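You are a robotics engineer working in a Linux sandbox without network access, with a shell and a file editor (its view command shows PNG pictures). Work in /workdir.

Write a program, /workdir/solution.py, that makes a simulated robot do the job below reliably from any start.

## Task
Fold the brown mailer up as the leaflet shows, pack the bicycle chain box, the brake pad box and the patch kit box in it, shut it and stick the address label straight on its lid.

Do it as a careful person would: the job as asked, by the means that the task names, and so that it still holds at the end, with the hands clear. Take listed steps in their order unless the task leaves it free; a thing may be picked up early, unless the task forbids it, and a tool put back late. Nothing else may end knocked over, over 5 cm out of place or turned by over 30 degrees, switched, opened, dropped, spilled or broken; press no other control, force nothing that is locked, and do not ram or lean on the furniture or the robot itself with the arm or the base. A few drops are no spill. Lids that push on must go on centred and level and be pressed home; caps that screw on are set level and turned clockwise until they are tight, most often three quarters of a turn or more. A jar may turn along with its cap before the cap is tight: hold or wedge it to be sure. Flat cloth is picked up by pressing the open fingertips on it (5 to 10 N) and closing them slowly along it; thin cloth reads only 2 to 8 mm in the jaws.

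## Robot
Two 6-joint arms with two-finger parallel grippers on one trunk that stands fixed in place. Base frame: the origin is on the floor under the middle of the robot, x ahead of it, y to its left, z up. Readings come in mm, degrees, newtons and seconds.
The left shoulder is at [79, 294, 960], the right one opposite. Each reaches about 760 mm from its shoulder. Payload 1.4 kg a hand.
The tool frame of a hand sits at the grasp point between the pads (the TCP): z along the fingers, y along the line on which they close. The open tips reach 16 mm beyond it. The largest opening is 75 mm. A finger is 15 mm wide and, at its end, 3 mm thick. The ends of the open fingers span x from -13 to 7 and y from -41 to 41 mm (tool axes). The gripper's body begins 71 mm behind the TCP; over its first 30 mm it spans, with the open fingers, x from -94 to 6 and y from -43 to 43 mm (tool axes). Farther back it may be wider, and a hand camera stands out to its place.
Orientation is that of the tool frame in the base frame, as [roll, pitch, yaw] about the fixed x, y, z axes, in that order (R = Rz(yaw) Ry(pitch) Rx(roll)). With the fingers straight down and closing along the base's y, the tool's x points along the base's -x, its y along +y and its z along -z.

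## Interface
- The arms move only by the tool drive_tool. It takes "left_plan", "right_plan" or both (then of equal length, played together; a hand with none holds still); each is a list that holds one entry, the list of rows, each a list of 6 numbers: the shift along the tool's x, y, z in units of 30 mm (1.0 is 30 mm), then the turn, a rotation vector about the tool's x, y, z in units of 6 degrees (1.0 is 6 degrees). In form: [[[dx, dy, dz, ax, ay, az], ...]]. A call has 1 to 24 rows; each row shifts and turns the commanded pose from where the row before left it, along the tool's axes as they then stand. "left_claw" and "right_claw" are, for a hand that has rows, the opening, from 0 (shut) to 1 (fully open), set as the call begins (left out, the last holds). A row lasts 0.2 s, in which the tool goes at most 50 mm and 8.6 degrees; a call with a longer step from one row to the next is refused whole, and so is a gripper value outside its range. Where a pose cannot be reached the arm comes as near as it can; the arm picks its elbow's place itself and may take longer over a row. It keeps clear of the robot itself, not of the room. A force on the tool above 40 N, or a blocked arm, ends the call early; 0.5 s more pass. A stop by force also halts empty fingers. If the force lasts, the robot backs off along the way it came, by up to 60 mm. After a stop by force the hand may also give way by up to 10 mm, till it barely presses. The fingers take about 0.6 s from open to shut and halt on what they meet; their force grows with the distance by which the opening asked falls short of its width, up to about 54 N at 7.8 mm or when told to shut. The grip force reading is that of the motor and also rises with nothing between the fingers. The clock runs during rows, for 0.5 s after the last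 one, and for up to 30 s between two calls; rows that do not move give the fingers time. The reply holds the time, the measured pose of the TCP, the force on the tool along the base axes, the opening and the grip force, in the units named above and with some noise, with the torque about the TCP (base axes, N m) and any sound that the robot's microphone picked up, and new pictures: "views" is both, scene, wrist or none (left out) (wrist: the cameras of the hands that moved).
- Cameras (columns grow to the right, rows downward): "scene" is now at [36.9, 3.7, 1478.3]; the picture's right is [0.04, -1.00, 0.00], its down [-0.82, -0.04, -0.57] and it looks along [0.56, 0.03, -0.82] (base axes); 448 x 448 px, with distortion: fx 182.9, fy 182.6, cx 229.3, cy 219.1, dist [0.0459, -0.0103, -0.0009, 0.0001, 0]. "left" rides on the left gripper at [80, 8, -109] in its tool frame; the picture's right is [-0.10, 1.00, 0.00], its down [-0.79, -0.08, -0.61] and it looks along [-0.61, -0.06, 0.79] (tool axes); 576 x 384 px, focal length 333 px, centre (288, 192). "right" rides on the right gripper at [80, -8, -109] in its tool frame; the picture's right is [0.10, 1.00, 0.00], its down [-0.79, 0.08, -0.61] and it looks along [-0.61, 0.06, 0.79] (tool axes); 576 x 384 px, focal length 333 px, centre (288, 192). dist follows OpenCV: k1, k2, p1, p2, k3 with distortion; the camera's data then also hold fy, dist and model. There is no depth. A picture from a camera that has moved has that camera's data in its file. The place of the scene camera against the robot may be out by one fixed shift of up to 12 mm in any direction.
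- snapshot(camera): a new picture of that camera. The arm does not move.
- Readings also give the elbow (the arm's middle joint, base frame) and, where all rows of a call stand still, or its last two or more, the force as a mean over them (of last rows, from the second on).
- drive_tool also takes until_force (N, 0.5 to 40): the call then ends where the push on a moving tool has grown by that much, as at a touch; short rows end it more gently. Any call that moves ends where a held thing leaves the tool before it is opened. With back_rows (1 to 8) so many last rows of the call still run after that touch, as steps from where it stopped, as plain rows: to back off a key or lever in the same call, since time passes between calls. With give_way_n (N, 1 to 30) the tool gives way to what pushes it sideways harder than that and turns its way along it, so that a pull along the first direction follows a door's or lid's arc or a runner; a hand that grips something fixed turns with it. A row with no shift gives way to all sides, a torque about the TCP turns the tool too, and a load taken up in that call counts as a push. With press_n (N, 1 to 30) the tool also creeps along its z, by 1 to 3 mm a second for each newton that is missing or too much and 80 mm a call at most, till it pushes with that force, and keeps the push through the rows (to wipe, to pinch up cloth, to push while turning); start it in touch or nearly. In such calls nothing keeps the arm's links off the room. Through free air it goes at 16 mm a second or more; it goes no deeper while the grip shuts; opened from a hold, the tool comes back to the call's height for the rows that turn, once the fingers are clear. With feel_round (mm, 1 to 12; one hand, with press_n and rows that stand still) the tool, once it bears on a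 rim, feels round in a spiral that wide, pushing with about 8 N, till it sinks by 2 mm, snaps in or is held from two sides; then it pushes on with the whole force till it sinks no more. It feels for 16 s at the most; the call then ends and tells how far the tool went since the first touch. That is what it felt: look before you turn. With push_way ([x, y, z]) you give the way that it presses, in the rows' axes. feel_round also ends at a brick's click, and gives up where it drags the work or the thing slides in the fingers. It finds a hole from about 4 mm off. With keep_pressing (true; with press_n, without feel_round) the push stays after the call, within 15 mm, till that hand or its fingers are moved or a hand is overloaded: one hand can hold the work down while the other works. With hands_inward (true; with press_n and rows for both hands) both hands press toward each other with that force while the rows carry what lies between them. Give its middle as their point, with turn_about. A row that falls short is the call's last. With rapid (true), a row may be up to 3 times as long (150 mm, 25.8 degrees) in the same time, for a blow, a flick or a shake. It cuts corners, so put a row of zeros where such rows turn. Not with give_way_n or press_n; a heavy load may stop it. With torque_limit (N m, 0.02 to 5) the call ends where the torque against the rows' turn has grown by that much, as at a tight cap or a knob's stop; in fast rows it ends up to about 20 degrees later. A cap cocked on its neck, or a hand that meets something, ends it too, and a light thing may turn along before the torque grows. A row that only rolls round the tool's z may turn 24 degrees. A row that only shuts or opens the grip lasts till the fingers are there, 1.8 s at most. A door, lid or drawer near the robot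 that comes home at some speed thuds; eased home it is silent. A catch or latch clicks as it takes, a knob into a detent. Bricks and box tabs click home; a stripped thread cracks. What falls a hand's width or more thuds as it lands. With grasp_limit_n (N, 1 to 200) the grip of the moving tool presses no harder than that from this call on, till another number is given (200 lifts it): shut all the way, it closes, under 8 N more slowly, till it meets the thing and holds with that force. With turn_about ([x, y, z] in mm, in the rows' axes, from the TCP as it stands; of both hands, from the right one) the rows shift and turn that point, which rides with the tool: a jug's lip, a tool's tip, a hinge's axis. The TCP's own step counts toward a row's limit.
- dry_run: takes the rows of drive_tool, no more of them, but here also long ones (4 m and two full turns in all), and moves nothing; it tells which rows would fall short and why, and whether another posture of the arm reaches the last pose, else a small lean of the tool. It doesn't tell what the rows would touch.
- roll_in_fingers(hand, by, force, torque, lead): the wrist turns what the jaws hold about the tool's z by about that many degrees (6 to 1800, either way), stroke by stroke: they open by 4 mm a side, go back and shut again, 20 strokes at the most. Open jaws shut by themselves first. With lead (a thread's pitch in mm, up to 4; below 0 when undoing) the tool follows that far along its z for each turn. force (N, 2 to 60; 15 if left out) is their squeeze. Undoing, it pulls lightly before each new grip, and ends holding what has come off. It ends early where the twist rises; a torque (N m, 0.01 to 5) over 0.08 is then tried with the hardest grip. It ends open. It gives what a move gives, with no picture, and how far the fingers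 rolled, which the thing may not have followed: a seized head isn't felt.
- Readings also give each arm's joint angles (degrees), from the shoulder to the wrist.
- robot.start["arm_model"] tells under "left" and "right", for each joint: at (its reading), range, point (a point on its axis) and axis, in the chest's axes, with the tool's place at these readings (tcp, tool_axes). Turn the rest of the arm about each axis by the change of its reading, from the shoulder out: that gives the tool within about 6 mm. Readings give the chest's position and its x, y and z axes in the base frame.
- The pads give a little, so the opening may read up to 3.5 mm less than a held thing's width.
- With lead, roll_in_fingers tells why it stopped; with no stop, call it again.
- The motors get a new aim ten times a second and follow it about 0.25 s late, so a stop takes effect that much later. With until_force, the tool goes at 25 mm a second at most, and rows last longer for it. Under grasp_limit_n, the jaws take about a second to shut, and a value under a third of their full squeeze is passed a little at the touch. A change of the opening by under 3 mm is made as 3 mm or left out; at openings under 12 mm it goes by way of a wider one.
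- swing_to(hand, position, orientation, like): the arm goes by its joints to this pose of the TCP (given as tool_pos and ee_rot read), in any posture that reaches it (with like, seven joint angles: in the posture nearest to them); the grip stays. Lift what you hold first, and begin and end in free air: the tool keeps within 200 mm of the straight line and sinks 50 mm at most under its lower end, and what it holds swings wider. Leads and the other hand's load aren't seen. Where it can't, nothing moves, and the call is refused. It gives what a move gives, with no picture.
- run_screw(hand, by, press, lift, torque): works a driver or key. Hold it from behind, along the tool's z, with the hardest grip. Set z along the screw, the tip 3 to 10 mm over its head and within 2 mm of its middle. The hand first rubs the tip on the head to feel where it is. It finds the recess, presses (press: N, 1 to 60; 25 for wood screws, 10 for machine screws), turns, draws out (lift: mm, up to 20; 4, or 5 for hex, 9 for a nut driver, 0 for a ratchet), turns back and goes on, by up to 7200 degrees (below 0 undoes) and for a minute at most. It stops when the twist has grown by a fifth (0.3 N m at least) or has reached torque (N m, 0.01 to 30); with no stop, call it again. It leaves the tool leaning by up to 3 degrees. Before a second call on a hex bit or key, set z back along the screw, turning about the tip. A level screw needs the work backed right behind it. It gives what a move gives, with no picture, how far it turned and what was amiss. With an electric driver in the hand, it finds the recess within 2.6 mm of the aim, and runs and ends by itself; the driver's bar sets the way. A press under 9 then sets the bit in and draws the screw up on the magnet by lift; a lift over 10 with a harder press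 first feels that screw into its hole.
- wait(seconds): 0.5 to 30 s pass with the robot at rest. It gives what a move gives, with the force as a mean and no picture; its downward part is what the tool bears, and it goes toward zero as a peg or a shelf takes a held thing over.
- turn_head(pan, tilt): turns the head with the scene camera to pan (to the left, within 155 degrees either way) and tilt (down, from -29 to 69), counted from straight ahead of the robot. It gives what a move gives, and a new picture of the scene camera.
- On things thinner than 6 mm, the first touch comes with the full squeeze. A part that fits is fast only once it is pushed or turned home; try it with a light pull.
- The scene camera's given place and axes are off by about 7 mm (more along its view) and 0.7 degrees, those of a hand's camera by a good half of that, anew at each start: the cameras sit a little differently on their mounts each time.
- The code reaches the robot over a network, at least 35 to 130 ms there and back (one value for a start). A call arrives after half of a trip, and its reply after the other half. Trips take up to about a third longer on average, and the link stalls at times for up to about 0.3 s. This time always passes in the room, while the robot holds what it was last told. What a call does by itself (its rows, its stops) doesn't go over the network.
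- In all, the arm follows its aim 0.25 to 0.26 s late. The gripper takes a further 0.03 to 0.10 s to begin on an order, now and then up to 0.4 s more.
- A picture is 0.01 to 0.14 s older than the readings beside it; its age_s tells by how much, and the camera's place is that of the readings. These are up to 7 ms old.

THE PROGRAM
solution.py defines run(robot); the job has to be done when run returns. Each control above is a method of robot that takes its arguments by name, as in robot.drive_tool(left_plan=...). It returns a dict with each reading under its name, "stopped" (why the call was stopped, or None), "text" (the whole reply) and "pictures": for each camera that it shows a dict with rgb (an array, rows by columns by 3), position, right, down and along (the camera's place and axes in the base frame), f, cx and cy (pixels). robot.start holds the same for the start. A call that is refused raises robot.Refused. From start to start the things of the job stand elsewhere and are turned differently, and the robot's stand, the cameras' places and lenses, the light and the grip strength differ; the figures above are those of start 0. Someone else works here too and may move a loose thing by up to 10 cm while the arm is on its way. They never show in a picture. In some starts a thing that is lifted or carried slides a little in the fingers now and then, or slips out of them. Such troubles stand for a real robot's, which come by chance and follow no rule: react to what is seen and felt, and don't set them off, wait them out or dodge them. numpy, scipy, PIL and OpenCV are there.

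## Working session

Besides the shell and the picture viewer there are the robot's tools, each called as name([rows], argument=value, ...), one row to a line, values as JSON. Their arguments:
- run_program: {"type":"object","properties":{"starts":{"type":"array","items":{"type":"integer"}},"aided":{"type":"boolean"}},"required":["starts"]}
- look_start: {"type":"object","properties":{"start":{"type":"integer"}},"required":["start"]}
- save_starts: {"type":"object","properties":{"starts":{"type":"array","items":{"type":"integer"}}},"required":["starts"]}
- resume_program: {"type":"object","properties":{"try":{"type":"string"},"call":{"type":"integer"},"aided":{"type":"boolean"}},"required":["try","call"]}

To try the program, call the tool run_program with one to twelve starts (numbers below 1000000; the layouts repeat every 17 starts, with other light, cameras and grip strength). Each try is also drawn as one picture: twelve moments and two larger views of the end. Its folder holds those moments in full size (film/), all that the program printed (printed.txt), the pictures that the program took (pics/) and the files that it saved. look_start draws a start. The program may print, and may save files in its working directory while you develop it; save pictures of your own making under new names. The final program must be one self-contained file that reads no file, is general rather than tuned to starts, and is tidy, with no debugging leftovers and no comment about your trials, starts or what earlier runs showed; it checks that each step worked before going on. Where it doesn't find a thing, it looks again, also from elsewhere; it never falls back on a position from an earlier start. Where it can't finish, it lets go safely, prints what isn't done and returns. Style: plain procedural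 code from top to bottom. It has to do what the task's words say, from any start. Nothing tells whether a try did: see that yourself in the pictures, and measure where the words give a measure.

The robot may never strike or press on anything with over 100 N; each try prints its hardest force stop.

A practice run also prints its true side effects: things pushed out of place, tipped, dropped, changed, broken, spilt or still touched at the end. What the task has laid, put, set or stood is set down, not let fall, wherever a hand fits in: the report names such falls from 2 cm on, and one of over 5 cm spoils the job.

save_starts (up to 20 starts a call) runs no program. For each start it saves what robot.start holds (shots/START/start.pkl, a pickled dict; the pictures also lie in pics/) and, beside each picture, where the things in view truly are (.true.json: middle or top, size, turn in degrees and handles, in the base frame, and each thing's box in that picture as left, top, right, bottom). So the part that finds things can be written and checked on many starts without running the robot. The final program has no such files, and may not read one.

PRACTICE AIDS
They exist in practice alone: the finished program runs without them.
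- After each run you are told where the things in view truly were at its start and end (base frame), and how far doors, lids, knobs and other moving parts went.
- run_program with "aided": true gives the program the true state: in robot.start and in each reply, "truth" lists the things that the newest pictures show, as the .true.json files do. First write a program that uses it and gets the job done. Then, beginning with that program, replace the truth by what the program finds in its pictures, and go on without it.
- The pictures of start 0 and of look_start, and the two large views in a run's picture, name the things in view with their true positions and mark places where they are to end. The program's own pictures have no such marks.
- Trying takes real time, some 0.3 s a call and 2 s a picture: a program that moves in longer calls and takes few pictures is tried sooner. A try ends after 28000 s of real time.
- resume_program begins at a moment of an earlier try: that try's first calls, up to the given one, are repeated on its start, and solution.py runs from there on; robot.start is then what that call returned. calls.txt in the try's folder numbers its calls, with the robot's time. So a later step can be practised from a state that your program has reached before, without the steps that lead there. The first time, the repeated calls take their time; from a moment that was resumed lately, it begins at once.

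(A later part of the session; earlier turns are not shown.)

```bash
cd /workdir && cat final/a_geometry.py final/c_motion.py
```

```text
"""Folds the brown mailer, packs the three boxes in it, shuts it and sticks the address label on its lid.

Lengths are in mm, angles in degrees and forces in N. A pose is a pair (position, rotation matrix) in the base frame.
The mailer's frame has its origin on the table under the middle of its floor, x to the right, y to the lid and z up.
Points given for one hand use that frame mirrored, so that x always runs out toward that hand's side.
"""
import math
import re
import cv2
import numpy as np
from scipy.ndimage import map_coordinates
from scipy.optimize import least_squares
from scipy.sparse.csgraph import shortest_path
from scipy.spatial.distance import cdist
from scipy.spatial.transform import Rotation
#: Geometry
X, Y, Z = np.eye(3)
DOWN = np.diag([-1., 1, -1])
TABLE = 750.
CARD = 3.
HANDS = ('left', 'right')
SIDE = {'left': 1, 'right': -1}
OTHER = {'left': 'right', 'right': 'left'}
def cos(a): return math.cos(math.radians(a))
def sin(a): return math.sin(math.radians(a))
def atan(y, x): return math.degrees(math.atan2(y, x))
def norm(v): return float(np.linalg.norm(v))
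def unit(v): return np.asarray(v, float)/(norm(v)+1e-12)
def wrap(a, period=360): return (a+period/2) % period-period/2
def cross(a, b): return np.array([a[1]*b[2]-a[2]*b[1], a[2]*b[0]-a[0]*b[2], a[0]*b[1]-a[1]*b[0]])
def rot_x(a): return np.array([[1, 0, 0], [0, cos(a), -sin(a)], [0, sin(a), cos(a)]])
def rot_y(a): return np.array([[cos(a), 0, sin(a)], [0, 1, 0], [-sin(a), 0, cos(a)]])
def rot_z(a): return np.array([[cos(a), -sin(a), 0], [sin(a), cos(a), 0], [0, 0, 1]])
def turn(v):
    """The rotation matrix of a rotation vector in degrees."""
    return cv2.Rodrigues(np.radians(np.asarray(v, float)))[0]
def turn_of(R): return Rotation.from_matrix(R).as_rotvec(degrees=True)
def between(a, b, share): return a[0]+(b[0]-a[0])*share, a[1]@turn(turn_of(a[1].T@b[1])*share)
def moved(pose, shift): return pose[0]+shift, pose[1]
def backed(pose, distance):
    """The pose drawn back along its fingers."""
    return pose[0]-distance*pose[1][:, 2], pose[1]
#: The arms
JOINT_POINTS = np.array([[60, 300, 919], [80, 300, 960], [80, 300, 1224], [20, 300, 1469], [20, 300, 1543], [20, 300, 1543.]])
JOINT_LOW = np.array([-148, -88, 2, -88, 2, -118.])
JOINT_HIGH = np.array([173, 118, 175, 88, 178, 118.])
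JOINT_STIFFNESS = np.array([80, 80, 80, 10.5, 10.5, 10.5])
JOINT_STICTION = np.array([.2, .3, .2, .3, .3, .3])
TIP = np.array([0, 0, 16.])
def chain(hand, q):
    """The tool's pose, and a point on and the direction of each joint axis, for the joint angles q."""
    s = SIDE[hand]; R = np.eye(3); shift = np.zeros(3); points = []; axes = []
    for point, axis, angle in zip(JOINT_POINTS*[1, s, 1], (-s*Z, Y, Y, Y, -s*X, Y), q):
        points.append(R@point+shift); axes.append(R@axis); step = turn(axes[-1]*angle)
        R = step@R; shift = step@(shift-points[-1])+points[-1]
    return (R@[64, 133.7*s, 1543]+shift, R@rot_x(90*s)), np.array(points), np.array(axes)
def forward(hand, q): return chain(hand, q)[0]
def solve(hand, pose):
    """The joint angles that reach a pose with the elbow up, or come nearest to it, and how many mm the arm could still stretch."""
    p, R = pose; s = SIDE[hand]; wrist = p-166.3*R[:, 2]-44*R[:, 0]-[60, 300*s, 960]
    heading = atan(wrist[1], wrist[0]); fingers = rot_z(-heading)@R[:, 2]
    side = math.degrees(math.acos(np.clip(-s*fingers[1], -1, 1))); pitch = (atan(fingers[0], fingers[2])+72) % 360-72
    out = norm(wrist[:2])-20-74*sin(pitch); up = wrist[2]-74*cos(pitch); upper = 264; fore = math.hypot(60, 245)
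    bend = math.degrees(math.acos(np.clip((out**2+up**2-upper**2-fore**2)/(2*upper*fore), -1, cos(6))))
    shoulder = atan(out, up)-atan(fore*sin(bend), upper+fore*cos(bend)); elbow = bend+atan(60, 245)
    rest = (rot_z(heading)@rot_y(pitch)@rot_x(s*(90-side))).T@R
    return np.array([-s*heading, shoulder, elbow, pitch-shoulder-elbow, side, -s*atan(rest[1, 0], rest[0, 0])]), upper+fore-math.hypot(out, up)
def inverse(hand, pose): return solve(hand, pose)[0]
def finger_points():
    points = []
    for z in (16, 8, 0, -10, -20, -31, -42, -62):
        heel = np.interp(-z, [-16, 0, 20, 33, 42], [-6, -19, -47, -70, -95]); thick = np.interp(-z, [-16, 42, 62], [3, 22, 25])
        points += [(x, y, z) for x in np.linspace(heel, 7, max(2, int((7-heel)/14))) for y in (0, thick)]
    return np.array(points)
FINGER = finger_points()
PALM = np.array([(x, y, z) for x in np.linspace(-95, 8, 6) for y in np.linspace(-43, 43, 5) for z in (-62, -90)])
def arm_parts(hand, pose, width):
    """The arm as a list of convex parts from the fingers to the shoulder, each as points and a radius round them."""
    p, R = pose; along = np.linspace(0, 1, 8)[:, None]
    parts = [(FINGER*[1, s, 1]+[0, s*width/2, 0], 0) for s in (-1, 1)]
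    parts += [(PALM, 0), ([-44, 0, -100]-90*along*Z, 29), (np.array([[20, 0, -112], [53, 0, -112], [86, 8*SIDE[hand], -118]]), 17)]
    parts = [(p+points@R.T, radius) for points, radius in parts]
    _, joints, axes = chain(hand, inverse(hand, pose)); motor = axes[4]*np.sign(axes[4]@cross(joints[4]-joints[3], axes[3]))
    parts.append((joints[4]+motor*(45+33*along[::7]), 36))
    return parts+[(joints[i]+(joints[i+1]-joints[i])*along, radius) for i, radius in ((3, 38), (2, 38), (1, 45))]
#: The mailer's panels: parent, a point on the crease, the crease's axis and the outline on the flat blank
def mirrored(outline): return [(-x, y) for x, y in outline[::-1]]
def symmetric(half): return half+mirrored(half)
def panel_table():
    panels = {'floor': (None, None, None, symmetric([(88.4, -49.2), (88.4, 49.2)])), 'front': ('floor', (0, -49.2), -X, symmetric([(0.1, -93.8), (5, -95.2), (8.7, -99), (10, -104), (85, -104), (85, -49.2)])), 'back': ('floor', (0, 49.2), X, symmetric([(85, 49.2), (85, 104)])), 'lid': ('back', (0, 104), X, symmetric([(80, 104), (77, 107), (77, 199)])), 'tuck': ('lid', (0, 199), X, symmetric([(72.8, 199), (72.8, 226), (70.3, 236), (63.3, 244.3), (50, 248.2)]))}
    for hand in HANDS:
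        for name, parent, outline in (('front ear', 'front', [(85, -102), (104.4, -101.2), (130, -86), (130, -56.2), (127.5, -52.7), (85, -52.7)]), ('back ear', 'back', [(85, 52.7), (127.5, 52.7), (130, 56.2), (130, 86), (104.4, 101.2), (85, 102)]), ('wing', 'lid', [(77, 107), (80.3, 107), (90.9, 110.1), (102.2, 117.5), (113.8, 132.1), (123.3, 147.6), (123.3, 176.5), (77, 192)]), ('outer', 'floor', [(88.4, -50.7), (143.6, -50.7), (143.6, 50.7), (88.4, 50.7)]), ('top', hand+' outer', [(143.6, -46.7), (150.3, -46.5), (150.3, 46.5), (143.6, 46.7)]), ('inner', hand+' top', [(150.3, -46.5), (203.8, -44), (203.8, 44), (150.3, 46.5)])):
            panels[hand+' '+name] = (parent, (-SIDE[hand]*outline[0][0], 0), SIDE[hand]*Y, mirrored(outline) if hand == 'left' else outline)
    return panels
PANELS = panel_table()
NAMES = list(PANELS)
OUTLINES = [np.array([(x, y, 0.) for x, y in panel[3]]) for panel in PANELS.values()]
def panel_poses(place, angles):
    """Rotations and shifts that take each panel from the flat blank to the room.

    place is (x, y, yaw). angles holds each panel's fold; that of the floor is its tilt about the back crease."""
    level = rot_z(place[2]); tilted = level@rot_x(-angles['floor'])
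    poses = {'floor': (tilted, np.array([place[0], place[1], TABLE+CARD/2])+(level-tilted)@(49.2*Y))}
    for name in NAMES[1:]:
        parent, point, axis, _ = PANELS[name]; R, t = poses[parent]; fold = turn(axis*(angles[name]+angles['floor']*(name == 'back'))); crease = np.array([*point, 0.])
        poses[name] = (R@fold, R@(crease-fold@crease)+t)
    return np.array([R for R, t in poses.values()]), np.array([t for R, t in poses.values()])
#: What the program knows, kept in S. A hand's errors are six joint offsets, a turn and a shift of its camera, and a shift of its arm
S = {}
BOXES = {'bicycle chain box': (2, (95, 45, 20)), 'brake pad box': (0, (70, 42, 18)), 'patch kit box': (1, (75, 38, 20))}
LABEL_SIZE = (85, 60, 0)
LABEL_HEIGHT = 825.5
PARK = {hand: (np.array([230, 300.*SIDE[hand], 960]), rot_z(-30*SIDE[hand])@DOWN) for hand in HANDS}
def require(condition, trouble):
    if not condition: raise RuntimeError(trouble)
def reach(hand, pose):
    """How many degrees a pose leaves to the nearest joint limit, the arm's stretch counted alike; negative if out of reach."""
    q, slack = solve(hand, pose); q = q-S['error'][hand][:6]
    return min(*(q-JOINT_LOW), *(JOINT_HIGH-q), slack/1.5)
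def read_pose(hand): return np.array(S['read'][hand+'_tool_pos'], float), Rotation.from_euler('xyz', S['read'][hand+'_ee_rot'], degrees=True).as_matrix()
def width_of(hand): return S['read'][hand+'_width']
def truly(hand, pose, error=None):
    """Where the hand truly is when it reads this pose."""
    error = S['error'][hand] if error is None else error
    return moved(forward(hand, inverse(hand, pose)+error[:6]), error[12:])
def reading_for(hand, pose):
    """The command that takes the hand to this pose, or as near as its joints allow."""
    error = S['error'][hand]; require(reach(hand, pose) > -20, 'the '+hand+' arm cannot reach there')
    return forward(hand, np.clip(inverse(hand, moved(pose, -error[12:]))-error[:6], JOINT_LOW+.5, JOINT_HIGH-.5))
def pose_of(hand): return truly(hand, read_pose(hand))
def aim_of(hand): return truly(hand, S['command'][hand])
def tip_of(hand, tip=TIP):
    p, R = pose_of(hand)
    return p+R@tip
def with_tip(point, R, tip=TIP): return point-R@tip, R
#: Moving
def drive(commands, claw=None, **options):
    """Sends the hands through lists of commanded poses, one for each row."""
    count = max(len(poses) for poses in commands.values()); commands = {hand: (poses+poses[-1:]*count)[:count] for hand, poses in commands.items()}
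    for first in range(0, count, 24):
        call = dict(options)
        for hand, poses in commands.items():
            poses = [S['command'][hand]]+poses[first:first+24]
            call[hand+'_plan'] = [[np.r_[R.T@(b-a)/30, turn_of(R.T@T)/6].tolist() for (a, R), (b, T) in zip(poses, poses[1:])]]
            if claw is not None and first == 0: call[hand+'_claw'] = float(np.clip(claw/75, 0, 1))
        S['read'] = S['robot'].drive_tool(**call); S['clicks'] += 'click' in S['read']['text']
        if S['read']['stopped']: return carry_on({hand: poses[first:] for hand, poses in commands.items()})
        S['command'].update({hand: poses[first:first+24][-1] for hand, poses in commands.items()})
def carry_on(commands):
    """A stop takes both commands back to where the hands are. Where card has only slid from open jaws, the move is finished."""
    stopped = S['read']['stopped']; wanted = S['command']; S['command'] = {hand: read_pose(hand) for hand in HANDS}
    require('held thing' in stopped and not S['carried'], 'the arm was stopped: '+stopped)
    for hand in S['held']: go(hand, truly(hand, wanted[hand]), step=10)
    row = re.search(r'row (\d+)', stopped); row = int(row[1])-1 if row else -1
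    drive({hand: rows_through(hand, [truly(hand, pose) for pose in poses[row:]], 10, 5) for hand, poses in commands.items()})
def rows_through(hand, poses, step, twist):
    rows = []; last = aim_of(hand)
    for pose in poses:
        count = math.ceil(max(norm(pose[0]-last[0])/step, norm(turn_of(last[1].T@pose[1]))/twist, 1e-6))
        rows += [reading_for(hand, between(last, pose, (i+1)/count)) for i in range(count)]; last = pose
    return rows
def go(hand, *poses, step=25., twist=7., rest=0, claw=None, **options):
    """Moves in straight lines through the poses; claw is the opening in mm."""
    rows = rows_through(hand, poses, step, twist)
    drive({hand: rows+rows[-1:]*rest}, claw, **options)
def grip(hand, claw, rows=2, **options): drive({hand: [S['command'][hand]]*rows}, claw, **options)
def pause(seconds): S['read'] = S['robot'].wait(seconds=seconds)
def settle(hand, pose):
    """Corrects the command until the soft arm rests at the pose."""
    for _ in range(3):
        p, R = pose_of(hand); aim = aim_of(hand)
        if norm(pose[0]-p) < .8: return
        go(hand, (aim[0]+pose[0]-p, pose[1]@R.T@aim[1]))
def sag(hand): return aim_of(hand)[0]-pose_of(hand)[0]
def pushing(hand, pose, force, tip=TIP):
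    """The aim that makes the tip, resting at this pose, push with this force."""
    q = inverse(hand, pose); _, points, axes = chain(hand, q)
    bend = np.degrees((axes*np.cross((pose[0]+pose[1]@tip-points)/1000, force)).sum(1)/JOINT_STIFFNESS)
    return forward(hand, q+bend+JOINT_STICTION*np.tanh(bend/.2))
def lag(hand): return inverse(hand, S['command'][hand])-inverse(hand, read_pose(hand))
def track(hand, *poses, limit=16., **options):
    """Follows the poses one by one, leading each by the lag that the load causes, up to about limit newtons."""
    most = np.array([4, 6, 5, 16, 14, 8])
    for pose in poses:
        share = min(1, limit/(norm(S['read'][hand+'_wrist_force'])+1e-9))
        go(hand, forward(hand, inverse(hand, pose)+np.clip(lag(hand)*share, -most, most)), **options)
def arrive(hand, pose, within=1.2, tries=5, **options):
    """Pushes on until the tip has reached the pose."""
    for _ in range(tries):
        if norm(tip_of(hand)-pose[0]-pose[1]@TIP) < within: return
        track(hand, pose, rest=1, **options)
def ease(hand, *poses, **options):
    """Goes through the poses while the lead fades."""
    lead = lag(hand)
    go(hand, *[forward(hand, inverse(hand, pose)+lead*(1-(i+1)/len(poses))) for i, pose in enumerate(poses)], **options)
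def relax(hand):
    """Takes the command back to where the hand is, so that it does not jump when it lets go."""
    go(hand, pose_of(hand), step=10, rest=1)
def withdraw(hand, distance): go(hand, backed(aim_of(hand), distance))
#: Keeping clear of things. A block is a rotation, a middle and half its size
def block(place, size, base=TABLE, offset=0.):
    R = rot_z(place[2])
    return R, np.array([place[0], place[1], base+size[2]/2])+offset*R[:, 1], np.array(size)/2
def mailer_blocks():
    return [(R, R@(outline.max(0)+outline.min(0))/2+t, np.ptp(outline, axis=0)/2+Z*CARD/2) for R, t, outline in zip(*panel_poses(S['place'], S['angles']), OUTLINES)]
def room_blocks():
    """The table, what stands behind and beside it, and the robot's trunk."""
    front, right, left = S['table']
    return [block((front+350, (left+right)/2, 0), (700, 950, 100), TABLE-100), block((front+580, (left+right)/2, 0), (200, 950, 400)), block((600, left+170, 0), (1200, 300, 130)), block((600, left+250, 0), (1200, 300, 450)), block((0, 0, 0), (160, 160, 1500), 0)]
def dispenser_blocks():
    if 'label' not in S['things']: return []
    return [block(S['things']['label'], (124, 122, 77), offset=53), block(S['things']['label'], (85, 60, 4), LABEL_HEIGHT-2)]
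def fixed_blocks(): return room_blocks()+dispenser_blocks()
def box_blocks(but=None): return [block(place, BOXES[name][1]) for name, place in S['things'].items() if name in BOXES and name != but]
def surroundings(but=None): return fixed_blocks()+box_blocks(but)+(mailer_blocks() if S['place'] is not None else [])
def beads(hand, pose, width):
    """The arm and what it carries as points and their radii."""
    parts = arm_parts(hand, pose, width)+[(pose[0]+S['load'][hand]@pose[1].T, 0)]
    return np.vstack([points for points, radius in parts]), np.concatenate([[radius]*len(points) for points, radius in parts])
def other_arm(hand): return beads(OTHER[hand], pose_of(OTHER[hand]), width_of(OTHER[hand]))
def distance_to(blocks, points, radii=0):
    R, middle, half = map(np.array, zip(*blocks)); beyond = abs((points-middle[:, None])@R)-half[:, None]
    return (np.linalg.norm(beyond.clip(0), axis=2)+beyond.max(2).clip(None, 0)-radii).min()
def gap_between(a, b):
    """The room between two sets of beads, with a margin round the arms' links."""
    (points, radii), (others, other_radii) = a, b
    return (cdist(points, others)-(radii+13*(radii > 30))[:, None]-(other_radii+13*(other_radii > 30))).min()
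def joint_path(hand, a, b, step, twist):
    """The poses after a on the way to b, with all joints turning evenly."""
    coarse = [forward(hand, a+(b-a)*share) for share in np.linspace(0, 1, 7)]
    count = math.ceil(6*max(max(norm(q[0]-p[0])/step, norm(turn_of(p[1].T@q[1]))/twist, 1e-3) for p, q in zip(coarse, coarse[1:])))
    return [forward(hand, a+(b-a)*(i+1)/count) for i in range(count)]
def route(hand, goal, width):
    """Joint angles to pass on the way to the goal, chosen to keep clear of everything known."""
    blocks = surroundings(); other = other_arm(hand)
    def cost(a, b):
        arms = [beads(hand, pose, width) for pose in joint_path(hand, a, b, 22, 9)]
        room = np.array([min(distance_to(blocks, *arm), gap_between(arm, other)+4) for arm in arms])
        return (1+np.exp((14-room.clip(-25))/4)).sum(), room.min()
    start = aim_of(hand); ends = [inverse(hand, start), inverse(hand, goal)]
    if cost(*ends)[1] > 18: return ends
    out = np.array([-50, 60*SIDE[hand], 50]); middle = between(start, goal, .5)
    vias = [via for pose in (start, goal) for via in (backed(pose, 60), moved(pose, 70*Z), moved(pose, out))]+[moved(middle, 110*Z), moved(middle, 2*out), PARK[hand]]
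    nodes = ends+[inverse(hand, via) for via in vias if reach(hand, via) > 2]; costs = np.zeros((len(nodes), len(nodes)))
    for i, j in zip(*np.triu_indices(len(nodes), 1)): costs[i, j] = cost(nodes[i], nodes[j])[0]+2
    before = shortest_path(costs, directed=False, indices=1, return_predecessors=True)[1]; path = [0]
    while path[-1] != 1: path.append(before[path[-1]])
    LOG('route', hand, path, min(cost(nodes[i], nodes[j])[1] for i, j in zip(path, path[1:])))
    return [nodes[i] for i in path]
def travel(hand, goal, claw=None):
    """Moves through free air to the goal. The opening is set on the way or, where there is no room for that, at the goal."""
    early = claw is not None and distance_to(surroundings(), *beads(hand, aim_of(hand), claw)) > 25
    nodes = route(hand, goal, claw if early else width_of(hand)); rows = []
    for a, b in zip(nodes, nodes[1:]):
        rows += [reading_for(hand, pose) for pose in joint_path(hand, a, b, 36, 7.5)]; rows.append(rows[-1])
    if early: drive({hand: rows}, claw, grasp_limit_n=200)
    else: drive({hand: rows})
    if claw is not None and abs(claw-width_of(hand)) > 1.5: grip(hand, claw, 3, grasp_limit_n=200)
def park(*hands):
    """Moves the hands out of the way, and makes sure that the robot holds the command that the program thinks it has."""
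    for hand in hands:
        if norm(aim_of(hand)[0]-PARK[hand][0]) > 8: travel(hand, PARK[hand])
        if norm(sag(hand)) > 14 or norm(turn_of(pose_of(hand)[1].T@aim_of(hand)[1])) > 4:
            p, R = S['command'][hand]; LOG('resync', hand, sag(hand))
            S['read'] = S['robot'].swing_to(hand=hand, position=p.tolist(), orientation=Rotation.from_matrix(R).as_euler('xyz', degrees=True).tolist())
#: Poses in the mailer's frame, mirrored for the hand
def axes_for(hand, place=None): return rot_z((S['place'] if place is None else place)[2])*[-SIDE[hand], 1, 1]
def way(hand, v): return axes_for(hand)@np.asarray(v, float)
def spot(hand, point): return np.array([*S['place'][:2], TABLE])+way(hand, point)
def put(hand, point, R, tip=TIP): return with_tip(spot(hand, point), R, tip)
def got(hand, tip=TIP): return (tip_of(hand, tip)-spot(hand, 0*Z))@axes_for(hand)
def facing(hand, fingers, camera):
    """The orientation with the fingers along one direction and the camera on the side of another."""
    z = unit(way(hand, fingers)); y = unit(cross(z, way(hand, camera)))
    return np.array([cross(y, z), y, z]).T
def leaning(hand, yaw, out=0., near=0.):
    """Fingers down, the camera to the front (yaw 0) or outward (yaw 90); then the hand leans outward and to the front."""
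    lean = turn([near, out, 0])
    return facing(hand, lean@-Z, lean@[sin(yaw), -cos(yaw), 0])
def finger(hand, R, width, side):
    """The tip, in the tool's frame, of the finger that lies on this side."""
    return TIP+Y*np.sign(R[:, 1]@way(hand, side))*(width/2+1.7)
def nose(hand, R, ahead):
    """The part of the shut fingertips that is foremost in this direction."""
    return TIP+[7, 3, 0]*np.tanh(3*way(hand, ahead)@R)
```

```bash
cd /workdir && cat final/b_vision.py
```

```text
#: Pictures. A view is a picture with the camera's true pose ('R', 'eye') and the maps made from it
CAMERA_MOUNT = {hand: (np.array([80, 8*SIDE[hand], -110.]), Rotation.from_matrix([[-.0975*SIDE[hand], -.7869, -.6093], [.9952, -.0771*SIDE[hand], -.0596*SIDE[hand]], [0, -.6122, .7907]]).as_matrix()) for hand in HANDS}
def project(view, points):
    """Pixel coordinates of points in the room."""
    local = (points-view['eye'])@view['R']; xy = local[..., :2]/np.maximum(local[..., 2:], 5.)
    if 'dist' in view:
        k1, k2, p1, p2, k3 = view['dist']; x = xy[..., 0]; y = xy[..., 1]; r2 = np.minimum(x*x+y*y, 4); gain = 1+r2*(k1+r2*(k2+r2*k3))
        xy = np.stack([x*gain+2*p1*x*y+p2*(r2+2*x*x), y*gain+p1*(r2+2*y*y)+2*p2*x*y], -1)
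    return xy*[view['f'], view.get('fy', view['f'])]+[view['cx']-.5, view['cy']-.5]
def nudged(view, change):
    """The view with its camera turned about its own axes and shifted."""
    return dict(view, R=view['R']@turn(change[:3]), eye=view['eye']+change[3:])
def sample(image, pixels, order=1): return map_coordinates(image, [pixels[..., 1], pixels[..., 0]], order=order, cval=0)
def paint(image, pixels, value): cv2.fillPoly(image, [np.rint(np.clip(pixels, -4000, 4000)*16).astype(np.int32)], value, cv2.LINE_8, 4)
def hull(pixels): return cv2.convexHull(pixels.astype(np.float32))[:, 0]
def make_view(picture, R, eye, parts):
    """Adds the camera's pose, a mask of what the arms leave free, and maps of brownness and shade to a picture."""
    view = dict(picture, R=R, eye=eye); rgb = cv2.GaussianBlur(picture['rgb'].astype(np.float32), (0, 0), .6); total = rgb.sum(2)+30
    free = np.ones(total.shape, np.float32); corners = np.array([(x, y, 0) for x in (-1, 1) for y in (-1, 1)])@R.T
    for points, radius in parts:
        ahead = points[(points-eye)@R[:, 2] > 20+radius]
        if len(ahead): paint(free, hull(project(view, (ahead[:, None]+corners*(radius+2.5)).reshape(-1, 3))), 0)
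    red, green, blue = rgb.transpose(2, 0, 1); red = np.maximum(red, (red > 245)*(1.55*green-.55*blue))
    brown = (red-blue-2*np.maximum(red-2*green+blue-.06*total, 0))/np.minimum(total, 450)
    grey = brown[(free > 0) & (total > 230) & (abs(brown) < .08)]; brown -= np.percentile(grey, 40) if len(grey) > 500 else 0
    card = np.clip((brown-.065)/.035, -1, 1); dark = (total < 150) & (cv2.dilate(card, np.ones((7, 7))) < 1)
    view.update(colour=rgb/total[..., None], open=free, free=free*~dark, brown=brown, card=card*free*~dark, shade=np.log(total))
    return view
def edge_samples(spacing=7.):
    """Points along the panels' edges: the panel's number, the point, the edge's direction and its outward normal."""
    rows = []
    for number, outline in enumerate(OUTLINES):
        for a, b in zip(outline, np.roll(outline, -1, 0)):
            length = norm(b-a); along = unit(b-a)
            if length > 10: rows += [(number, *(a+s*along), *along, *cross(along, Z)) for s in np.linspace(3, length-3, max(2, int(length/spacing)))]
    rows = np.array(rows)
    return rows[:, 0].astype(int), rows[:, 1:4], rows[:, 4:7], rows[:, 7:]
def flat_map():
    """The number of the panel at each mm of the flat blank."""
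    numbers = np.full((520, 520), -1, np.int32)
    for number, outline in enumerate(OUTLINES): paint(numbers, outline[:, :2]+260, number)
    return numbers
EDGE_PANEL, EDGE_POINT, EDGE_ALONG, EDGE_OUT = edge_samples()
FLAT_MAP = flat_map()
def cast(poses, eye, targets):
    """The first panel (or -1) on the ray to each target, and the share of the way at which it lies."""
    R, t = poses; origin = np.einsum('pij,pi->pj', R, eye-t)[:, None]; rays = (targets-eye)@R
    share = -origin[..., 2]/(rays[..., 2]+1e-9); cell = np.clip(origin[..., :2]+share[..., None]*rays[..., :2]+260.5, 0, 519).astype(int)
    share = np.where((FLAT_MAP[cell[..., 1], cell[..., 0]] == np.arange(len(R))[:, None]) & (share > 0), share, np.inf)
    return np.where(np.isfinite(share.min(0)), share.argmin(0), -1), share.min(0)
def carried(poses, panels, points): return np.einsum('nij,nj->ni', poses[0][panels], points)+poses[1][panels]
def visible_edges(view, poses):
    """The edge samples that the camera sees: panel, flat point, pixel, normal in the picture, and whether the card ends there."""
    R = poses[0][EDGE_PANEL]; points = carried(poses, EDGE_PANEL, EDGE_POINT); rays = points-view['eye']; far = np.linalg.norm(rays, axis=1)
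    outward = np.einsum('nij,nj->ni', R, EDGE_OUT); across = np.cross(np.einsum('nij,nj->ni', R, EDGE_ALONG), rays); sideways = np.linalg.norm(across, axis=1)
    across *= (np.sign((across*outward).sum(1))/(sideways+1e-9))[:, None]
    seen = (cast(poses, view['eye'], points-outward)[1] > 1-6/far) & (sideways > .3*far) & (rays@view['R'][:, 2] > 40)
    beyond, share = cast(poses, view['eye'], points+across*(2+2*far/view['f'])[:, None]); ends = beyond < 0
    seen &= ends | (abs((poses[0][beyond, :, 2]*R[:, :, 2]).sum(1)) < .85) | (abs(share-1)*far > 15)
    flat = EDGE_POINT+np.outer(ends*np.sign((across*R[:, :, 2]).sum(1)), Z*CARD/2); points = carried(poses, EDGE_PANEL, flat)
    pixels = project(view, points); along = project(view, points+np.einsum('nij,nj->ni', R, EDGE_ALONG))-pixels; normals = along[:, ::-1]*[1, -1]
    normals *= (np.sign((normals*(project(view, points+across)-pixels)).sum(1))/(np.linalg.norm(normals, axis=1)+1e-9))[:, None]
    seen &= (sample(view['free'], pixels+3*normals, 0) > 0) & (sample(view['free'], pixels-3*normals, 0) > 0)
    return EDGE_PANEL[seen], flat[seen], pixels[seen], normals[seen], ends[seen]
def edge_strength(view, pixels, normals, ends, span):
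    """How strong an edge is at each offset along the normals: the card's end by colour, a fold by shade."""
    offsets = np.arange(-span-3, span+3.1, .5); line = pixels[:, None]+normals[:, None]*offsets[:, None]
    brown = np.clip(sample(view['brown'], line), -.02, .26); shade = sample(view['shade'], line); free = sample(view['free'], line, 0)
    steps = abs(shade[:, 3:]-shade[:, :-3]); folds = (steps[:, 2:-7]+steps[:, 4:-5]+steps[:, 5:-4]+steps[:, 7:-2])/4
    strength = np.where(ends[:, None], (brown[:, 3:-9]-brown[:, 9:-3])/.12, folds/.14)
    return offsets[6:-6], strength*free[:, 2:-10]*free[:, 10:-2]
def silhouette(view, poses):
    image = np.zeros(view['card'].shape, np.uint8)
    for R, t, outline in zip(*poses, OUTLINES): paint(image, project(view, outline@R.T+t), 1)
    return image
def likeness(views, place, angles, folds=True):
    """How well the mailer in this state explains the views, in square centimetres of card."""
    poses = panel_poses(place, angles); total = 0.
    for view in views:
        total += cv2.sumElems(view['card']*silhouette(view, poses))[0]*(norm(poses[1][0]-view['eye'])/view['f']/10)**2
        if folds and 'dist' not in view:
            _, _, pixels, normals, ends = visible_edges(view, poses); strength = edge_strength(view, pixels, normals, ends, 1.5)[1].max(1, initial=0)
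            total += .6*(np.minimum(strength, 1)-.45).sum()
    return total
def search_place(views, place, angles, steps):
    """Climbs to the place at which the mailer's silhouette fits best."""
    place = np.array(place, float); best = likeness(views, place, angles, False)
    for step in steps:
        for _ in range(6):
            trials = [place+sign*step*way for way in (X, Y, .4*Z) for sign in (-1, 1)]; scores = [likeness(views, trial, angles, False) for trial in trials]
            if max(scores) <= best: break
            best = max(scores); place = trials[np.argmax(scores)]
    return place
def search_angles(views, place, angles, expected, names, offsets):
    """Tries each named fold at the offsets from its angle and keeps the best, leaning to what is expected."""
    angles = dict(angles)
    for name in names:
        low, high = (0, 50) if name == 'floor' else (-30, 125); trials = [angles[name]]+[a for a in angles[name]+offsets if low <= a <= high]
        scores = [likeness(views, place, {**angles, name: a})-min(2.5, ((a-expected[name])/15)**2) for a in trials]
        angles[name] = trials[np.argmax(scores)]
    return angles
def fit_mailer(views, start, mean, covariance, spans):
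    """Refines a state on the edges in the views. It holds the place, the fold angles and a change of each camera's pose.

    Returns the state, its covariance, the share of the visible outline that was found, and that outline's number of samples."""
    x = np.array(start, float); prior = np.linalg.inv(covariance)
    def misses(x):
        poses = panel_poses(x[:3], dict(zip(NAMES, x[3:20])))
        return np.concatenate([((project(nudged(view, change), carried(poses, panels, flat))-targets)*normals).sum(1) for view, change, (panels, flat, targets, normals) in zip(views, x[20:].reshape(-1, 6), matches)])
    for span in spans:
        poses = panel_poses(x[:3], dict(zip(NAMES, x[3:20]))); matches = []; weights = []; outline = []
        for view, change in zip(views, x[20:].reshape(-1, 6)):
            panels, flat, pixels, normals, ends = visible_edges(nudged(view, change), poses); wide = 'dist' in view
            offsets, strength = edge_strength(view, pixels, normals, ends, max(2, span//2) if wide else span)
            best = (strength*(1-.4*(offsets/span)**2)).argmax(1); peak = strength[np.arange(len(best)), best]
            near = np.maximum(strength-.6*peak[:, None], 0)*(abs(offsets-offsets[best, None]) <= 1.5); offset = near@offsets/(near.sum(1)+1e-9)
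            found = (peak > (.3 if wide else .45)) & (ends | (not wide))
            matches.append((panels[found], flat[found], (pixels+normals*offset[:, None])[found], normals[found]))
            weights.append(np.where(ends, .5, .15)[found]); outline.append((found & (abs(offset) < 2))[ends])
        miss = misses(x); slopes = np.stack([(misses(x+.01*e)-miss)/.01 for e in np.eye(len(x))], 1); step = 0*x
        for _ in range(6):
            weight = np.concatenate(weights)/(1+((miss+slopes@step)/(span/4))**2)
            covariance = np.linalg.inv(slopes.T@(slopes*weight[:, None])+prior); step = -covariance@(slopes.T@(weight*miss)+prior@(x-mean))
        x = x+step
    outline = np.concatenate(outline)
    return x, covariance, outline.sum()/(len(outline)+5), len(outline)
def tip_corners(width): return np.array([[7.3, s*(width/2+2.2), 10.] for s in (-1, 1)])
def find_tips(picture, hand, width):
    """The pixels of the two fingertips' outer corners in a hand's own picture, or None."""
    grey = picture['rgb'].astype(np.float32).mean(2); eye, R = CAMERA_MOUNT[hand]; corners = []
    for side, (u, v) in zip((-1, 1), project(dict(picture, R=R, eye=eye), tip_corners(width)).astype(int)):
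        window = cv2.resize(grey[v-30:v+50, u-45:u+45], None, fx=4, fy=4); light = np.median(window[:40]); dark = np.percentile(window[240:], 10)
        blobs = cv2.connectedComponents(cv2.morphologyEx((window < (light+dark)/2).astype(np.uint8), cv2.MORPH_OPEN, np.ones((9, 9))))[1]
        number = np.bincount(blobs[-1][blobs[-1] > 0], minlength=2).argmax(); finger = blobs == number; top = (finger.sum(1) >= 10).argmax()
        row = np.nonzero(finger[min(top+12, 319)])[0]
        if light < dark+60 or number == 0 or not 20 <= top <= 250 or not 18 < len(row) < 62: return None
        column = row[0] if side < 0 else row[-1]+1
        corners.append([u-45.5+column/4, v-30.5+(top+12)/4])
    return np.array(corners)
def grid(xs, ys, z): return np.stack([*np.meshgrid(xs, ys, indexing='ij'), np.full((len(xs), len(ys)), z)], -1)
def table_edges(view):
    """x of the table's front edge and y of its right and left edges, from the scene view."""
    xs = np.arange(150, 460, 2.); shade = sample(view['shade'], project(view, grid(xs, np.arange(-200, 260, 10.), TABLE)))
    front = xs[4:-4][np.median(shade[8:]-shade[:-8], 1).argmax()]
    ys = np.arange(-720, 780, 4.); pixels = project(view, grid(front+np.arange(200, 460, 10.), ys, TABLE)); shade = sample(view['shade'], pixels)
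    free = sample(view['open'], pixels, 0); steps = ((shade[:, 4:]-shade[:, :-4]).clip(-.4, .4)*free[:, 4:]*free[:, :-4]).mean(0); ys = ys[2:-2]; width = 238
    right = ys[(steps[:-width]-steps[width:]).argmax()]
    return np.array([front, right, right+950])
def tint(view, channel):
    """How much one colour stands out from the other two, from 0 to 1."""
    colour = view['colour']; others = np.delete(colour, channel, 2)
    return np.clip((colour[..., channel]-others.max(2)-(channel == 0)*(others[..., 0]-others[..., 1]).clip(0)*1.5-.03)/.1, 0, 1)*(view['shade'] > 4.4)
def rectangle(size, count=10):
    """Points on the sides of a rectangle about the origin, and their outward normals."""
    along = np.linspace(-.45, .45, count)[:, None]; sides = ((X, Y), (-X, Y), (Y, X), (-Y, X))
    return np.vstack([(out/2+along*way)*[size[0], size[1], 0] for out, way in sides]), np.repeat([out for out, way in sides], count, 0)
def fit_block(view, guess, size, base, contrast):
    """Searches round a guess for a block that stands at the height base. Returns its place and the share of its outline found."""
    points, normals = rectangle(size); place = np.array([*guess[:2], 0.]); pixel = norm([*guess[:2], base]-view['eye'])/view['f']
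    for step, turns, gap in ((6, np.arange(0, 180, 10), 6), (2, np.arange(-12, 13, 3), 3), (.7, np.arange(-4, 5), 1.5)):
        shifts = np.arange(-4, 5)*step; gap = max(gap, 1.3*pixel); trials = place+np.stack(np.meshgrid(shifts, shifts, turns), -1).reshape(-1, 3)
        R = Rotation.from_euler('z', trials[:, 2:], degrees=True).as_matrix().transpose(0, 2, 1); rim = points@R+(trials*[1, 1, 0])[:, None]; out = normals@R
        rim[..., 2] = base+size[2]*(((view['eye']-rim)*out).sum(2) < 0); inner = project(view, rim-gap*out); outer = project(view, rim+gap*out)
        seen = sample(view['open'], inner, 0)*sample(view['open'], outer, 0); scores = (contrast(inner, outer)*seen).sum(1)/(.6*seen.sum(1)+.4*len(points)); best = trials[scores.argmax()]
        weights = np.exp((scores-scores.max())/.02)*(abs(trials-best) <= [2*step, 2*step, 10]).all(1); place = weights@trials/weights.sum()
    return place, scores.max()
def peaks_of(values, points, width):
    """The three points round which a square of this many samples holds the most."""
    values = cv2.blur(values.astype(np.float32), (width, width)); peaks = []
    while len(peaks) < 3 and values.max() > .03:
        distance = np.linalg.norm(points-points.reshape(-1, 3)[values.argmax()], axis=2)
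        peaks.append(points[(values > .8*values.max()) & (distance < 50)].mean(0)); values[distance < 90] = 0
    return peaks
def best_of(fits): return max(fits, key=lambda fit: fit[1], default=(None, 0))
def spot_box(view, channel, size, base, points):
    """A coloured box among the points: its place and the share of its outline found."""
    colour = tint(view, channel)*view['open']
    def contrast(inner, outer):
        coloured = sample(colour, inner); beside = sample(colour, outer); white = (sample(view['shade'], inner)-sample(view['shade'], outer))/.15
        return np.maximum(coloured, white.clip(0, .9)*(sample(view['brown'], inner) < .05))-beside
    return best_of(fit_block(view, peak, size, base, contrast) for peak in peaks_of(sample(colour, project(view, points)), points, 14))
def spot_label(view, size, points):
    """The white label on its dark dispenser among the points: its place and the share of its outline found."""
    pixels = project(view, points); shade = sample(view['shade'], pixels); free = sample(view['open'], pixels, 0)
    if free.sum() < 100: return None, 0
    level = np.percentile(shade[free > 0], 70); dark = cv2.blur((shade < level-.45)*free, (40, 40))
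    white = (shade > level-.05)*free*(sample(view['brown'], pixels) < .06)*np.minimum(dark*3, 1)
    def contrast(inner, outer): return ((sample(view['shade'], inner)-sample(view['shade'], outer))/.5).clip(-1, 1)
    near = cv2.blur(white.astype(np.float32), (14, 14))*(1-cv2.blur((shade > level-.2)*1., (34, 34)))
    return best_of(fit_block(view, peak, size, points[0, 0, 2], contrast) for peak in peaks_of(near, points, 3))
```

```bash
cd /workdir && cat final/d_looking.py
```

```text
#: Looking. One Kalman filter holds the errors of both hands and of the scene camera, and the mailer's place
PARTS = {'left': slice(0, 15), 'right': slice(15, 30), 'scene': slice(30, 36)}
PLACE = slice(36, 39)
HAND_DOUBT = [.6, .8, .8, 2.5, 2.5, 2.5, .4, .4, .4, 5, 5, 6, 5, 4, 3]
WALL_STATES = [(outer, top, inner) for outer in (0, 15, 30, 45, 60, 75) for top, inner in ((0, 0), (25, 5), (54, 6), (60, 35), (65, 70))]+[(90, 83, 97)]
def begin(robot):
    S.update(robot=robot, read=robot.start, clicks=0, things={}, packed=[], locked=set(), labelled=False, held={}, carried={}, place=None, table=np.array([250., -450, 500]), angles=dict.fromkeys(NAMES, 0.))
    S['error'] = {name: np.zeros(part.stop-part.start) for name, part in PARTS.items()}
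    S['doubt'] = np.diag(np.square(HAND_DOUBT*2+[.7, .7, .7, 8, 8, 10]+[50, 50, 20.]))
    S['command'] = {hand: read_pose(hand) for hand in HANDS}
    S['load'] = {hand: np.zeros((0, 3)) for hand in HANDS}
def camera_pose(shot, error):
    """The true axes and place of the camera that took a shot, given its errors."""
    if shot['camera'] == 'scene': return np.array([shot['right'], shot['down'], shot['along']]).T@turn(error[:3]), shot['position']+error[3:]
    p, R = truly(shot['camera'], shot['arms'][shot['camera']][0], error); eye, axes = CAMERA_MOUNT[shot['camera']]
    return R@axes@turn(error[6:9]), p+R@(eye+error[9:12])
def shoot(camera):
    picture = S['robot'].snapshot(camera=camera)['pictures'][camera]
    return dict(picture, camera=camera, arms={hand: (read_pose(hand), width_of(hand)) for hand in HANDS})
def view_of(shot):
    parts = [part for hand, (pose, width) in shot['arms'].items() for part in arm_parts(hand, truly(hand, pose), width)]
    return make_view(shot, *camera_pose(shot, S['error'][shot['camera']]), parts)
def observe(views, place, angles, place_doubt, angle_doubt, spans=(9, 6, 4, 3), least=.6):
    """Fits the mailer, starting from place and angles, and takes a good fit into the filter. Returns the share found and the samples."""
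    doubt = S['doubt'].copy(); jump = place-S['place']; jump[2] = wrap(jump[2])
    doubt[PLACE, PLACE] += np.diag(np.square(place_doubt)+(norm(jump[:2]) > 8)*jump**2)
    slopes = np.zeros((20+6*len(views), 39)); slopes[:3, PLACE] = np.eye(3); noise = [1e-3]*3+[max(angle_doubt[name], .01) for name in NAMES]
    for i, view in enumerate(views):
        error = S['error'][view['camera']]; noise += [.02]*3+[.1]*3 if view['camera'] == 'scene' else [.3]*3+[.8]*3
        for j, e in enumerate(np.eye(len(error))):
            R, eye = camera_pose(view, error+.05*e); slopes[20+6*i:26+6*i, PARTS[view['camera']].start+j] = np.r_[turn_of(view['R'].T@R), eye-view['eye']]/.05
    prior = slopes@doubt@slopes.T+np.diag(np.square(noise)); rest = np.r_[[angles[name] for name in NAMES], np.zeros(6*len(views))]; mean = np.r_[place-jump, rest]
    x, covariance, share, count = fit_mailer(views, np.r_[place, rest], mean, prior, spans)
    if share >= least:
        gain = doubt@slopes.T@np.linalg.inv(prior); change = gain@(x-mean); S['doubt'] = doubt+gain@(covariance-prior)@gain.T
        S['place'] = np.array([x[0], x[1], wrap(x[2]+90)-90]); S['angles'] = dict(zip(NAMES, x[3:20]))
        for name, part in PARTS.items(): S['error'][name] = S['error'][name]+change[part]
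    return share, count
def loose_creases():
    """The creases that no locked side wall holds fast."""
    fast = [hand+' '+part for hand in S['locked'] for part in ('outer', 'top', 'inner', 'front ear', 'back ear')]
    return [name for name in NAMES if name not in fast]
def doubts(fold, tilt=0.): return {**dict.fromkeys(NAMES, 0.), **dict.fromkeys(loose_creases(), fold), 'floor': tilt}
def scene_view(): return view_of(shoot('scene'))
def find_mailer():
    """Searches the whole table for the mailer with the scene camera, the hands out of the way."""
    for aside in (0, 1, 2):
        for hand in HANDS:
            if aside: travel(hand, moved(PARK[hand], np.array([-20*aside, 25*aside*SIDE[hand], 50*aside])))
            else: park(hand)
        view = scene_view(); S['table'] = table_edges(view); front, right, left = S['table']
        trials = [(x, y, yaw) for x in np.arange(front+60, front+330, 45) for y in np.arange(right+200, left-150, 45) for yaw in range(-260, 90, 20)]
        scores = np.array([likeness([view], trial, S['angles']) for trial in trials])
        places = [search_place([view], trials[i], S['angles'], (16, 8, 4, 2)) for i in np.argsort(-scores)[:8]]
        S['place'] = max(places, key=lambda place: likeness([view], place, S['angles']))
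        share = observe([view], S['place'], S['angles'], (40, 40, 20), doubts(.5), least=.35)[0]; LOG('found', S['place'], S['table'], share)
        if share >= .35: return
    require(False, 'the mailer was not found')
def viewpoint(hand, target, yaw, pitch, roll, distance):
    """A pose whose camera sees the target beside the fingers. The hand leans and turns more where it needs the room."""
    options = []; blocks = fixed_blocks(); other = other_arm(hand)
    for aside in (0, 15, 30, 45):
        for more in (0, 5, 10, 15, 20, 25, 30, -5, -10, -15, -20):
            R = rot_z(-SIDE[hand]*(yaw+aside))@rot_y(-pitch-more)@rot_x(SIDE[hand]*roll)@DOWN
            p = target-R@(unit([-.42, 0, .9])*distance+CAMERA_MOUNT[hand][0]); pose = (np.array([p[0], p[1], max(p[2], target[2]+60)]), R); arm = beads(hand, pose, 75)
            options.append((min(reach(hand, pose), distance_to(blocks, *arm)/5, gap_between(arm, other)/4), pose))
            if options[-1][0] >= 6: return pose
    return max(options, key=lambda option: option[0])[1]
def fit_camera_mount(hand, shots):
    """Finds where a camera sits on its hand from where it sees the fingertips."""
    tips = [(shot, find_tips(shot, hand, shot['arms'][hand][1])) for shot in shots]; tips = [(shot, found) for shot, found in tips if found is not None]; eye, R = CAMERA_MOUNT[hand]
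    def misses(x):
        seen = [project(dict(shot, R=R@turn(x[:3]), eye=eye+x[3:]), tip_corners(shot['arms'][hand][1]))-found for shot, found in tips]
        return np.r_[np.ravel(seen)/.8, x/HAND_DOUBT[6:12]]
    fit = least_squares(misses, np.zeros(6), loss='soft_l1'); part = slice(PARTS[hand].start+6, PARTS[hand].start+12)
    S['error'][hand][6:12] = fit.x; S['doubt'][part, part] = np.linalg.inv(fit.jac.T@fit.jac); LOG('mount', hand, [int(shot['arms'][hand][1]) for shot, found in tips], fit.x, abs(fit.fun).max())
def calibrate():
    """Learns each arm's errors from pictures of the flat blank in varied postures."""
    shots = []
    for hand in HANDS:
        for yaw, pitch, roll, distance, claw in ((0, 5, 0, 350, 75), (75, 5, 0, 330, 0), (10, 15, -30, 330, 75), (45, 25, 15, 320, 0), (0, 35, 0, 260, 75), (0, 20, -42, 250, 0), (90, 35, 10, 270, 40)):
            travel(hand, viewpoint(hand, spot(hand, (0, 15, 0)), yaw, pitch, roll, distance)); grip(hand, claw, 3); shots.append(shoot(hand))
        park(hand); fit_camera_mount(hand, [shot for shot in shots if shot['camera'] == hand])
    doubt = S['doubt'].copy(); first = S['place']; shots.append(shoot('scene'))
    for _ in range(2):
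        S['doubt'] = doubt.copy(); S['place'] = first; good = []
        for shot in shots:
            view = view_of(shot)
            for steps in ((), (8, 4, 2), (32, 16, 8, 4, 2)):
                place = search_place([view], S['place'], S['angles'], steps)
                if observe([view], place, dict.fromkeys(NAMES, 0.), (.1, .1, .05), doubts(.3), (20, 14, 9, 6, 4, 3), .72)[0] >= .72:
                    good.append(shot['camera'])
                    break
    LOG('errors', len(good), *S['error'].values(), S['place'])
    require(min(good.count(hand) for hand in HANDS) >= 3, 'the cameras could not be calibrated on the blank')
def read_mailer(views, changed):
    """Searches place and fold angles in the views, starting from what was seen last and from the changes that are expected."""
    expected = {**S['angles'], **changed}; starts = []
    names = [name for name in loose_creases() if (name in changed or not S['held']) and (name != 'floor' or expected['floor'] > 1)]
    for angles in (expected, S['angles']):
        place = search_place(views, S['place'], angles, (2,) if S['held'] else (32, 16, 8, 4, 2)); starts.append((likeness(views, place, angles), place, angles))
    _, place, angles = max(starts, key=lambda start: start[0])
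    for hand in HANDS:
        if hand+' outer' in names:
            trials = [angles]+[{**angles, hand+' outer': outer, hand+' top': top, hand+' inner': inner} for outer, top, inner in WALL_STATES]
            angles = max(trials, key=lambda trial: likeness(views, place, trial)+3*(trial is angles))
    for offsets in (np.arange(-120, 121, 12), np.array([-8, -4, 4, 8])):
        angles = search_angles(views, place, angles, expected, names, offsets); place = search_place(views, place, angles, (1,) if S['held'] else (4, 2, 1))
    return observe(views, place, angles, (10, 10, 5), {**doubts(6., 6.*('floor' in names)), 'lid': 3})[0]
def overlook(hand, yaw):
    """A view of the whole mailer or, while the other hand holds it, of this hand's half."""
    if OTHER[hand] in S['held']: return viewpoint(hand, spot(hand, (100, -5, 20)), yaw, 24, 0, 300)
    return viewpoint(hand, spot(hand, (0, 15, 40)), yaw, 12, 0, 340)
def look(expected=None, hands=HANDS):
    """Measures the mailer with the cameras of these hands; expected names the fold angles that should have changed."""
    for attempt in range(3):
        before = S['angles']; S['angles'] = {**before, **(expected or {})}; shots = []
        for hand in hands:
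            for yaw in (50,) if len(hands) == 2 else (75, 10):
                travel(hand, overlook(hand, yaw-15*attempt), 0); shots.append(shoot(hand))
            park(hand)
        S['angles'] = before; aimed = S['place']; share = read_mailer([view_of(shot) for shot in shots], expected or {}); LOG('look', share)
        if share >= .6 and norm((S['place']-aimed)[:2]) < 60: return
        if share >= .6: expected = None
        elif len(hands) == 2: find_mailer()
    require(False, 'the mailer could not be measured')
def sight(hand):
    """Checks from close by that the mailer still lies where it was seen, and refines where the hand is against it."""
    view = view_of(shoot(hand)); poses = panel_poses(S['place'], S['angles']); inside = view['card'][silhouette(view, poses) > 0]
    share, count = observe([view], S['place'], S['angles'], (1, 1, .5), doubts(2., 2.*(S['angles']['floor'] > 1)), (12, 9, 6, 4, 3), .65); LOG('sight', hand, share, count)
    require(share > .3 or count < 40 or (inside < 0).mean() < .15, 'the mailer is not where it was seen')
def table_grid(z, round_place=None):
    front, right, left = S['table']
    if round_place is None: return grid(np.arange(front-10, front+470, 4.), np.arange(right, left-10, 4.), z)
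    return grid(*[round_place[i]+np.arange(-150, 151, 4.) for i in (0, 1)], z)
def spot_thing(name, view, round_place=None):
    if name == 'label': return spot_label(view, LABEL_SIZE, table_grid(LABEL_HEIGHT, round_place))
    return spot_box(view, *BOXES[name], TABLE, table_grid(TABLE+15, round_place))
def nearer_hand(place): return 'left' if place[1] > 40 else 'right'
def keep_thing(name, place): S['things'][name] = np.array([place[0], place[1], wrap(place[2]+90, 180)-90])
def find_things(names):
    """Finds the boxes or the label roughly, from more and more places until all are seen well."""
    park(*HANDS); best = dict.fromkeys(names, .33); sweeps = [(hand, (x, y*SIDE[hand], TABLE)) for x, y in ((400, 360), (540, 300), (340, 200), (560, 100), (520, 440)) for hand in HANDS]
    for hand, target in [('scene', None), ('left', None), ('right', None)]+sweeps:
        unsure = [name for name in names if best[name] < (.7 if name == 'label' else .58)]
        if not unsure: return
        if target: travel(hand, viewpoint(hand, np.array(target), 0, 5, 0, 380), 0)
        view = view_of(shoot(hand))
        for name in unsure:
            place, share = spot_thing(name, view)
            if share > best[name]: best[name] = share; keep_thing(name, place)
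        if target: park(hand)
        LOG('things', hand, list(best.values()))
    require(min(best.values()) > .33, 'not found: '+', '.join(name for name in names if best[name] <= .33))
def look_at(hand, name):
    """Measures a box or the label from close by."""
    for attempt, (yaw, distance) in enumerate(((0, 290), (25, 330), (0, 310), (-25, 330))):
        if attempt == 2: find_things([name])
        place = S['things'][name]; height = LABEL_HEIGHT if name == 'label' else TABLE+15; heading = -SIDE[hand]*atan(place[1]-300*SIDE[hand], place[0]-60)
        travel(hand, viewpoint(hand, np.array([*place[:2], height]), heading+yaw, 15 if name == 'label' else 0, 0, distance), 0)
        seen, share = spot_thing(name, view_of(shoot(hand)), place); LOG('look at', name, seen, share)
        if share > .4: keep_thing(name, seen)
        if share > (.75 if name == 'label' else .6): return S['things'][name]
    require(False, 'the '+name+' could not be measured')
```

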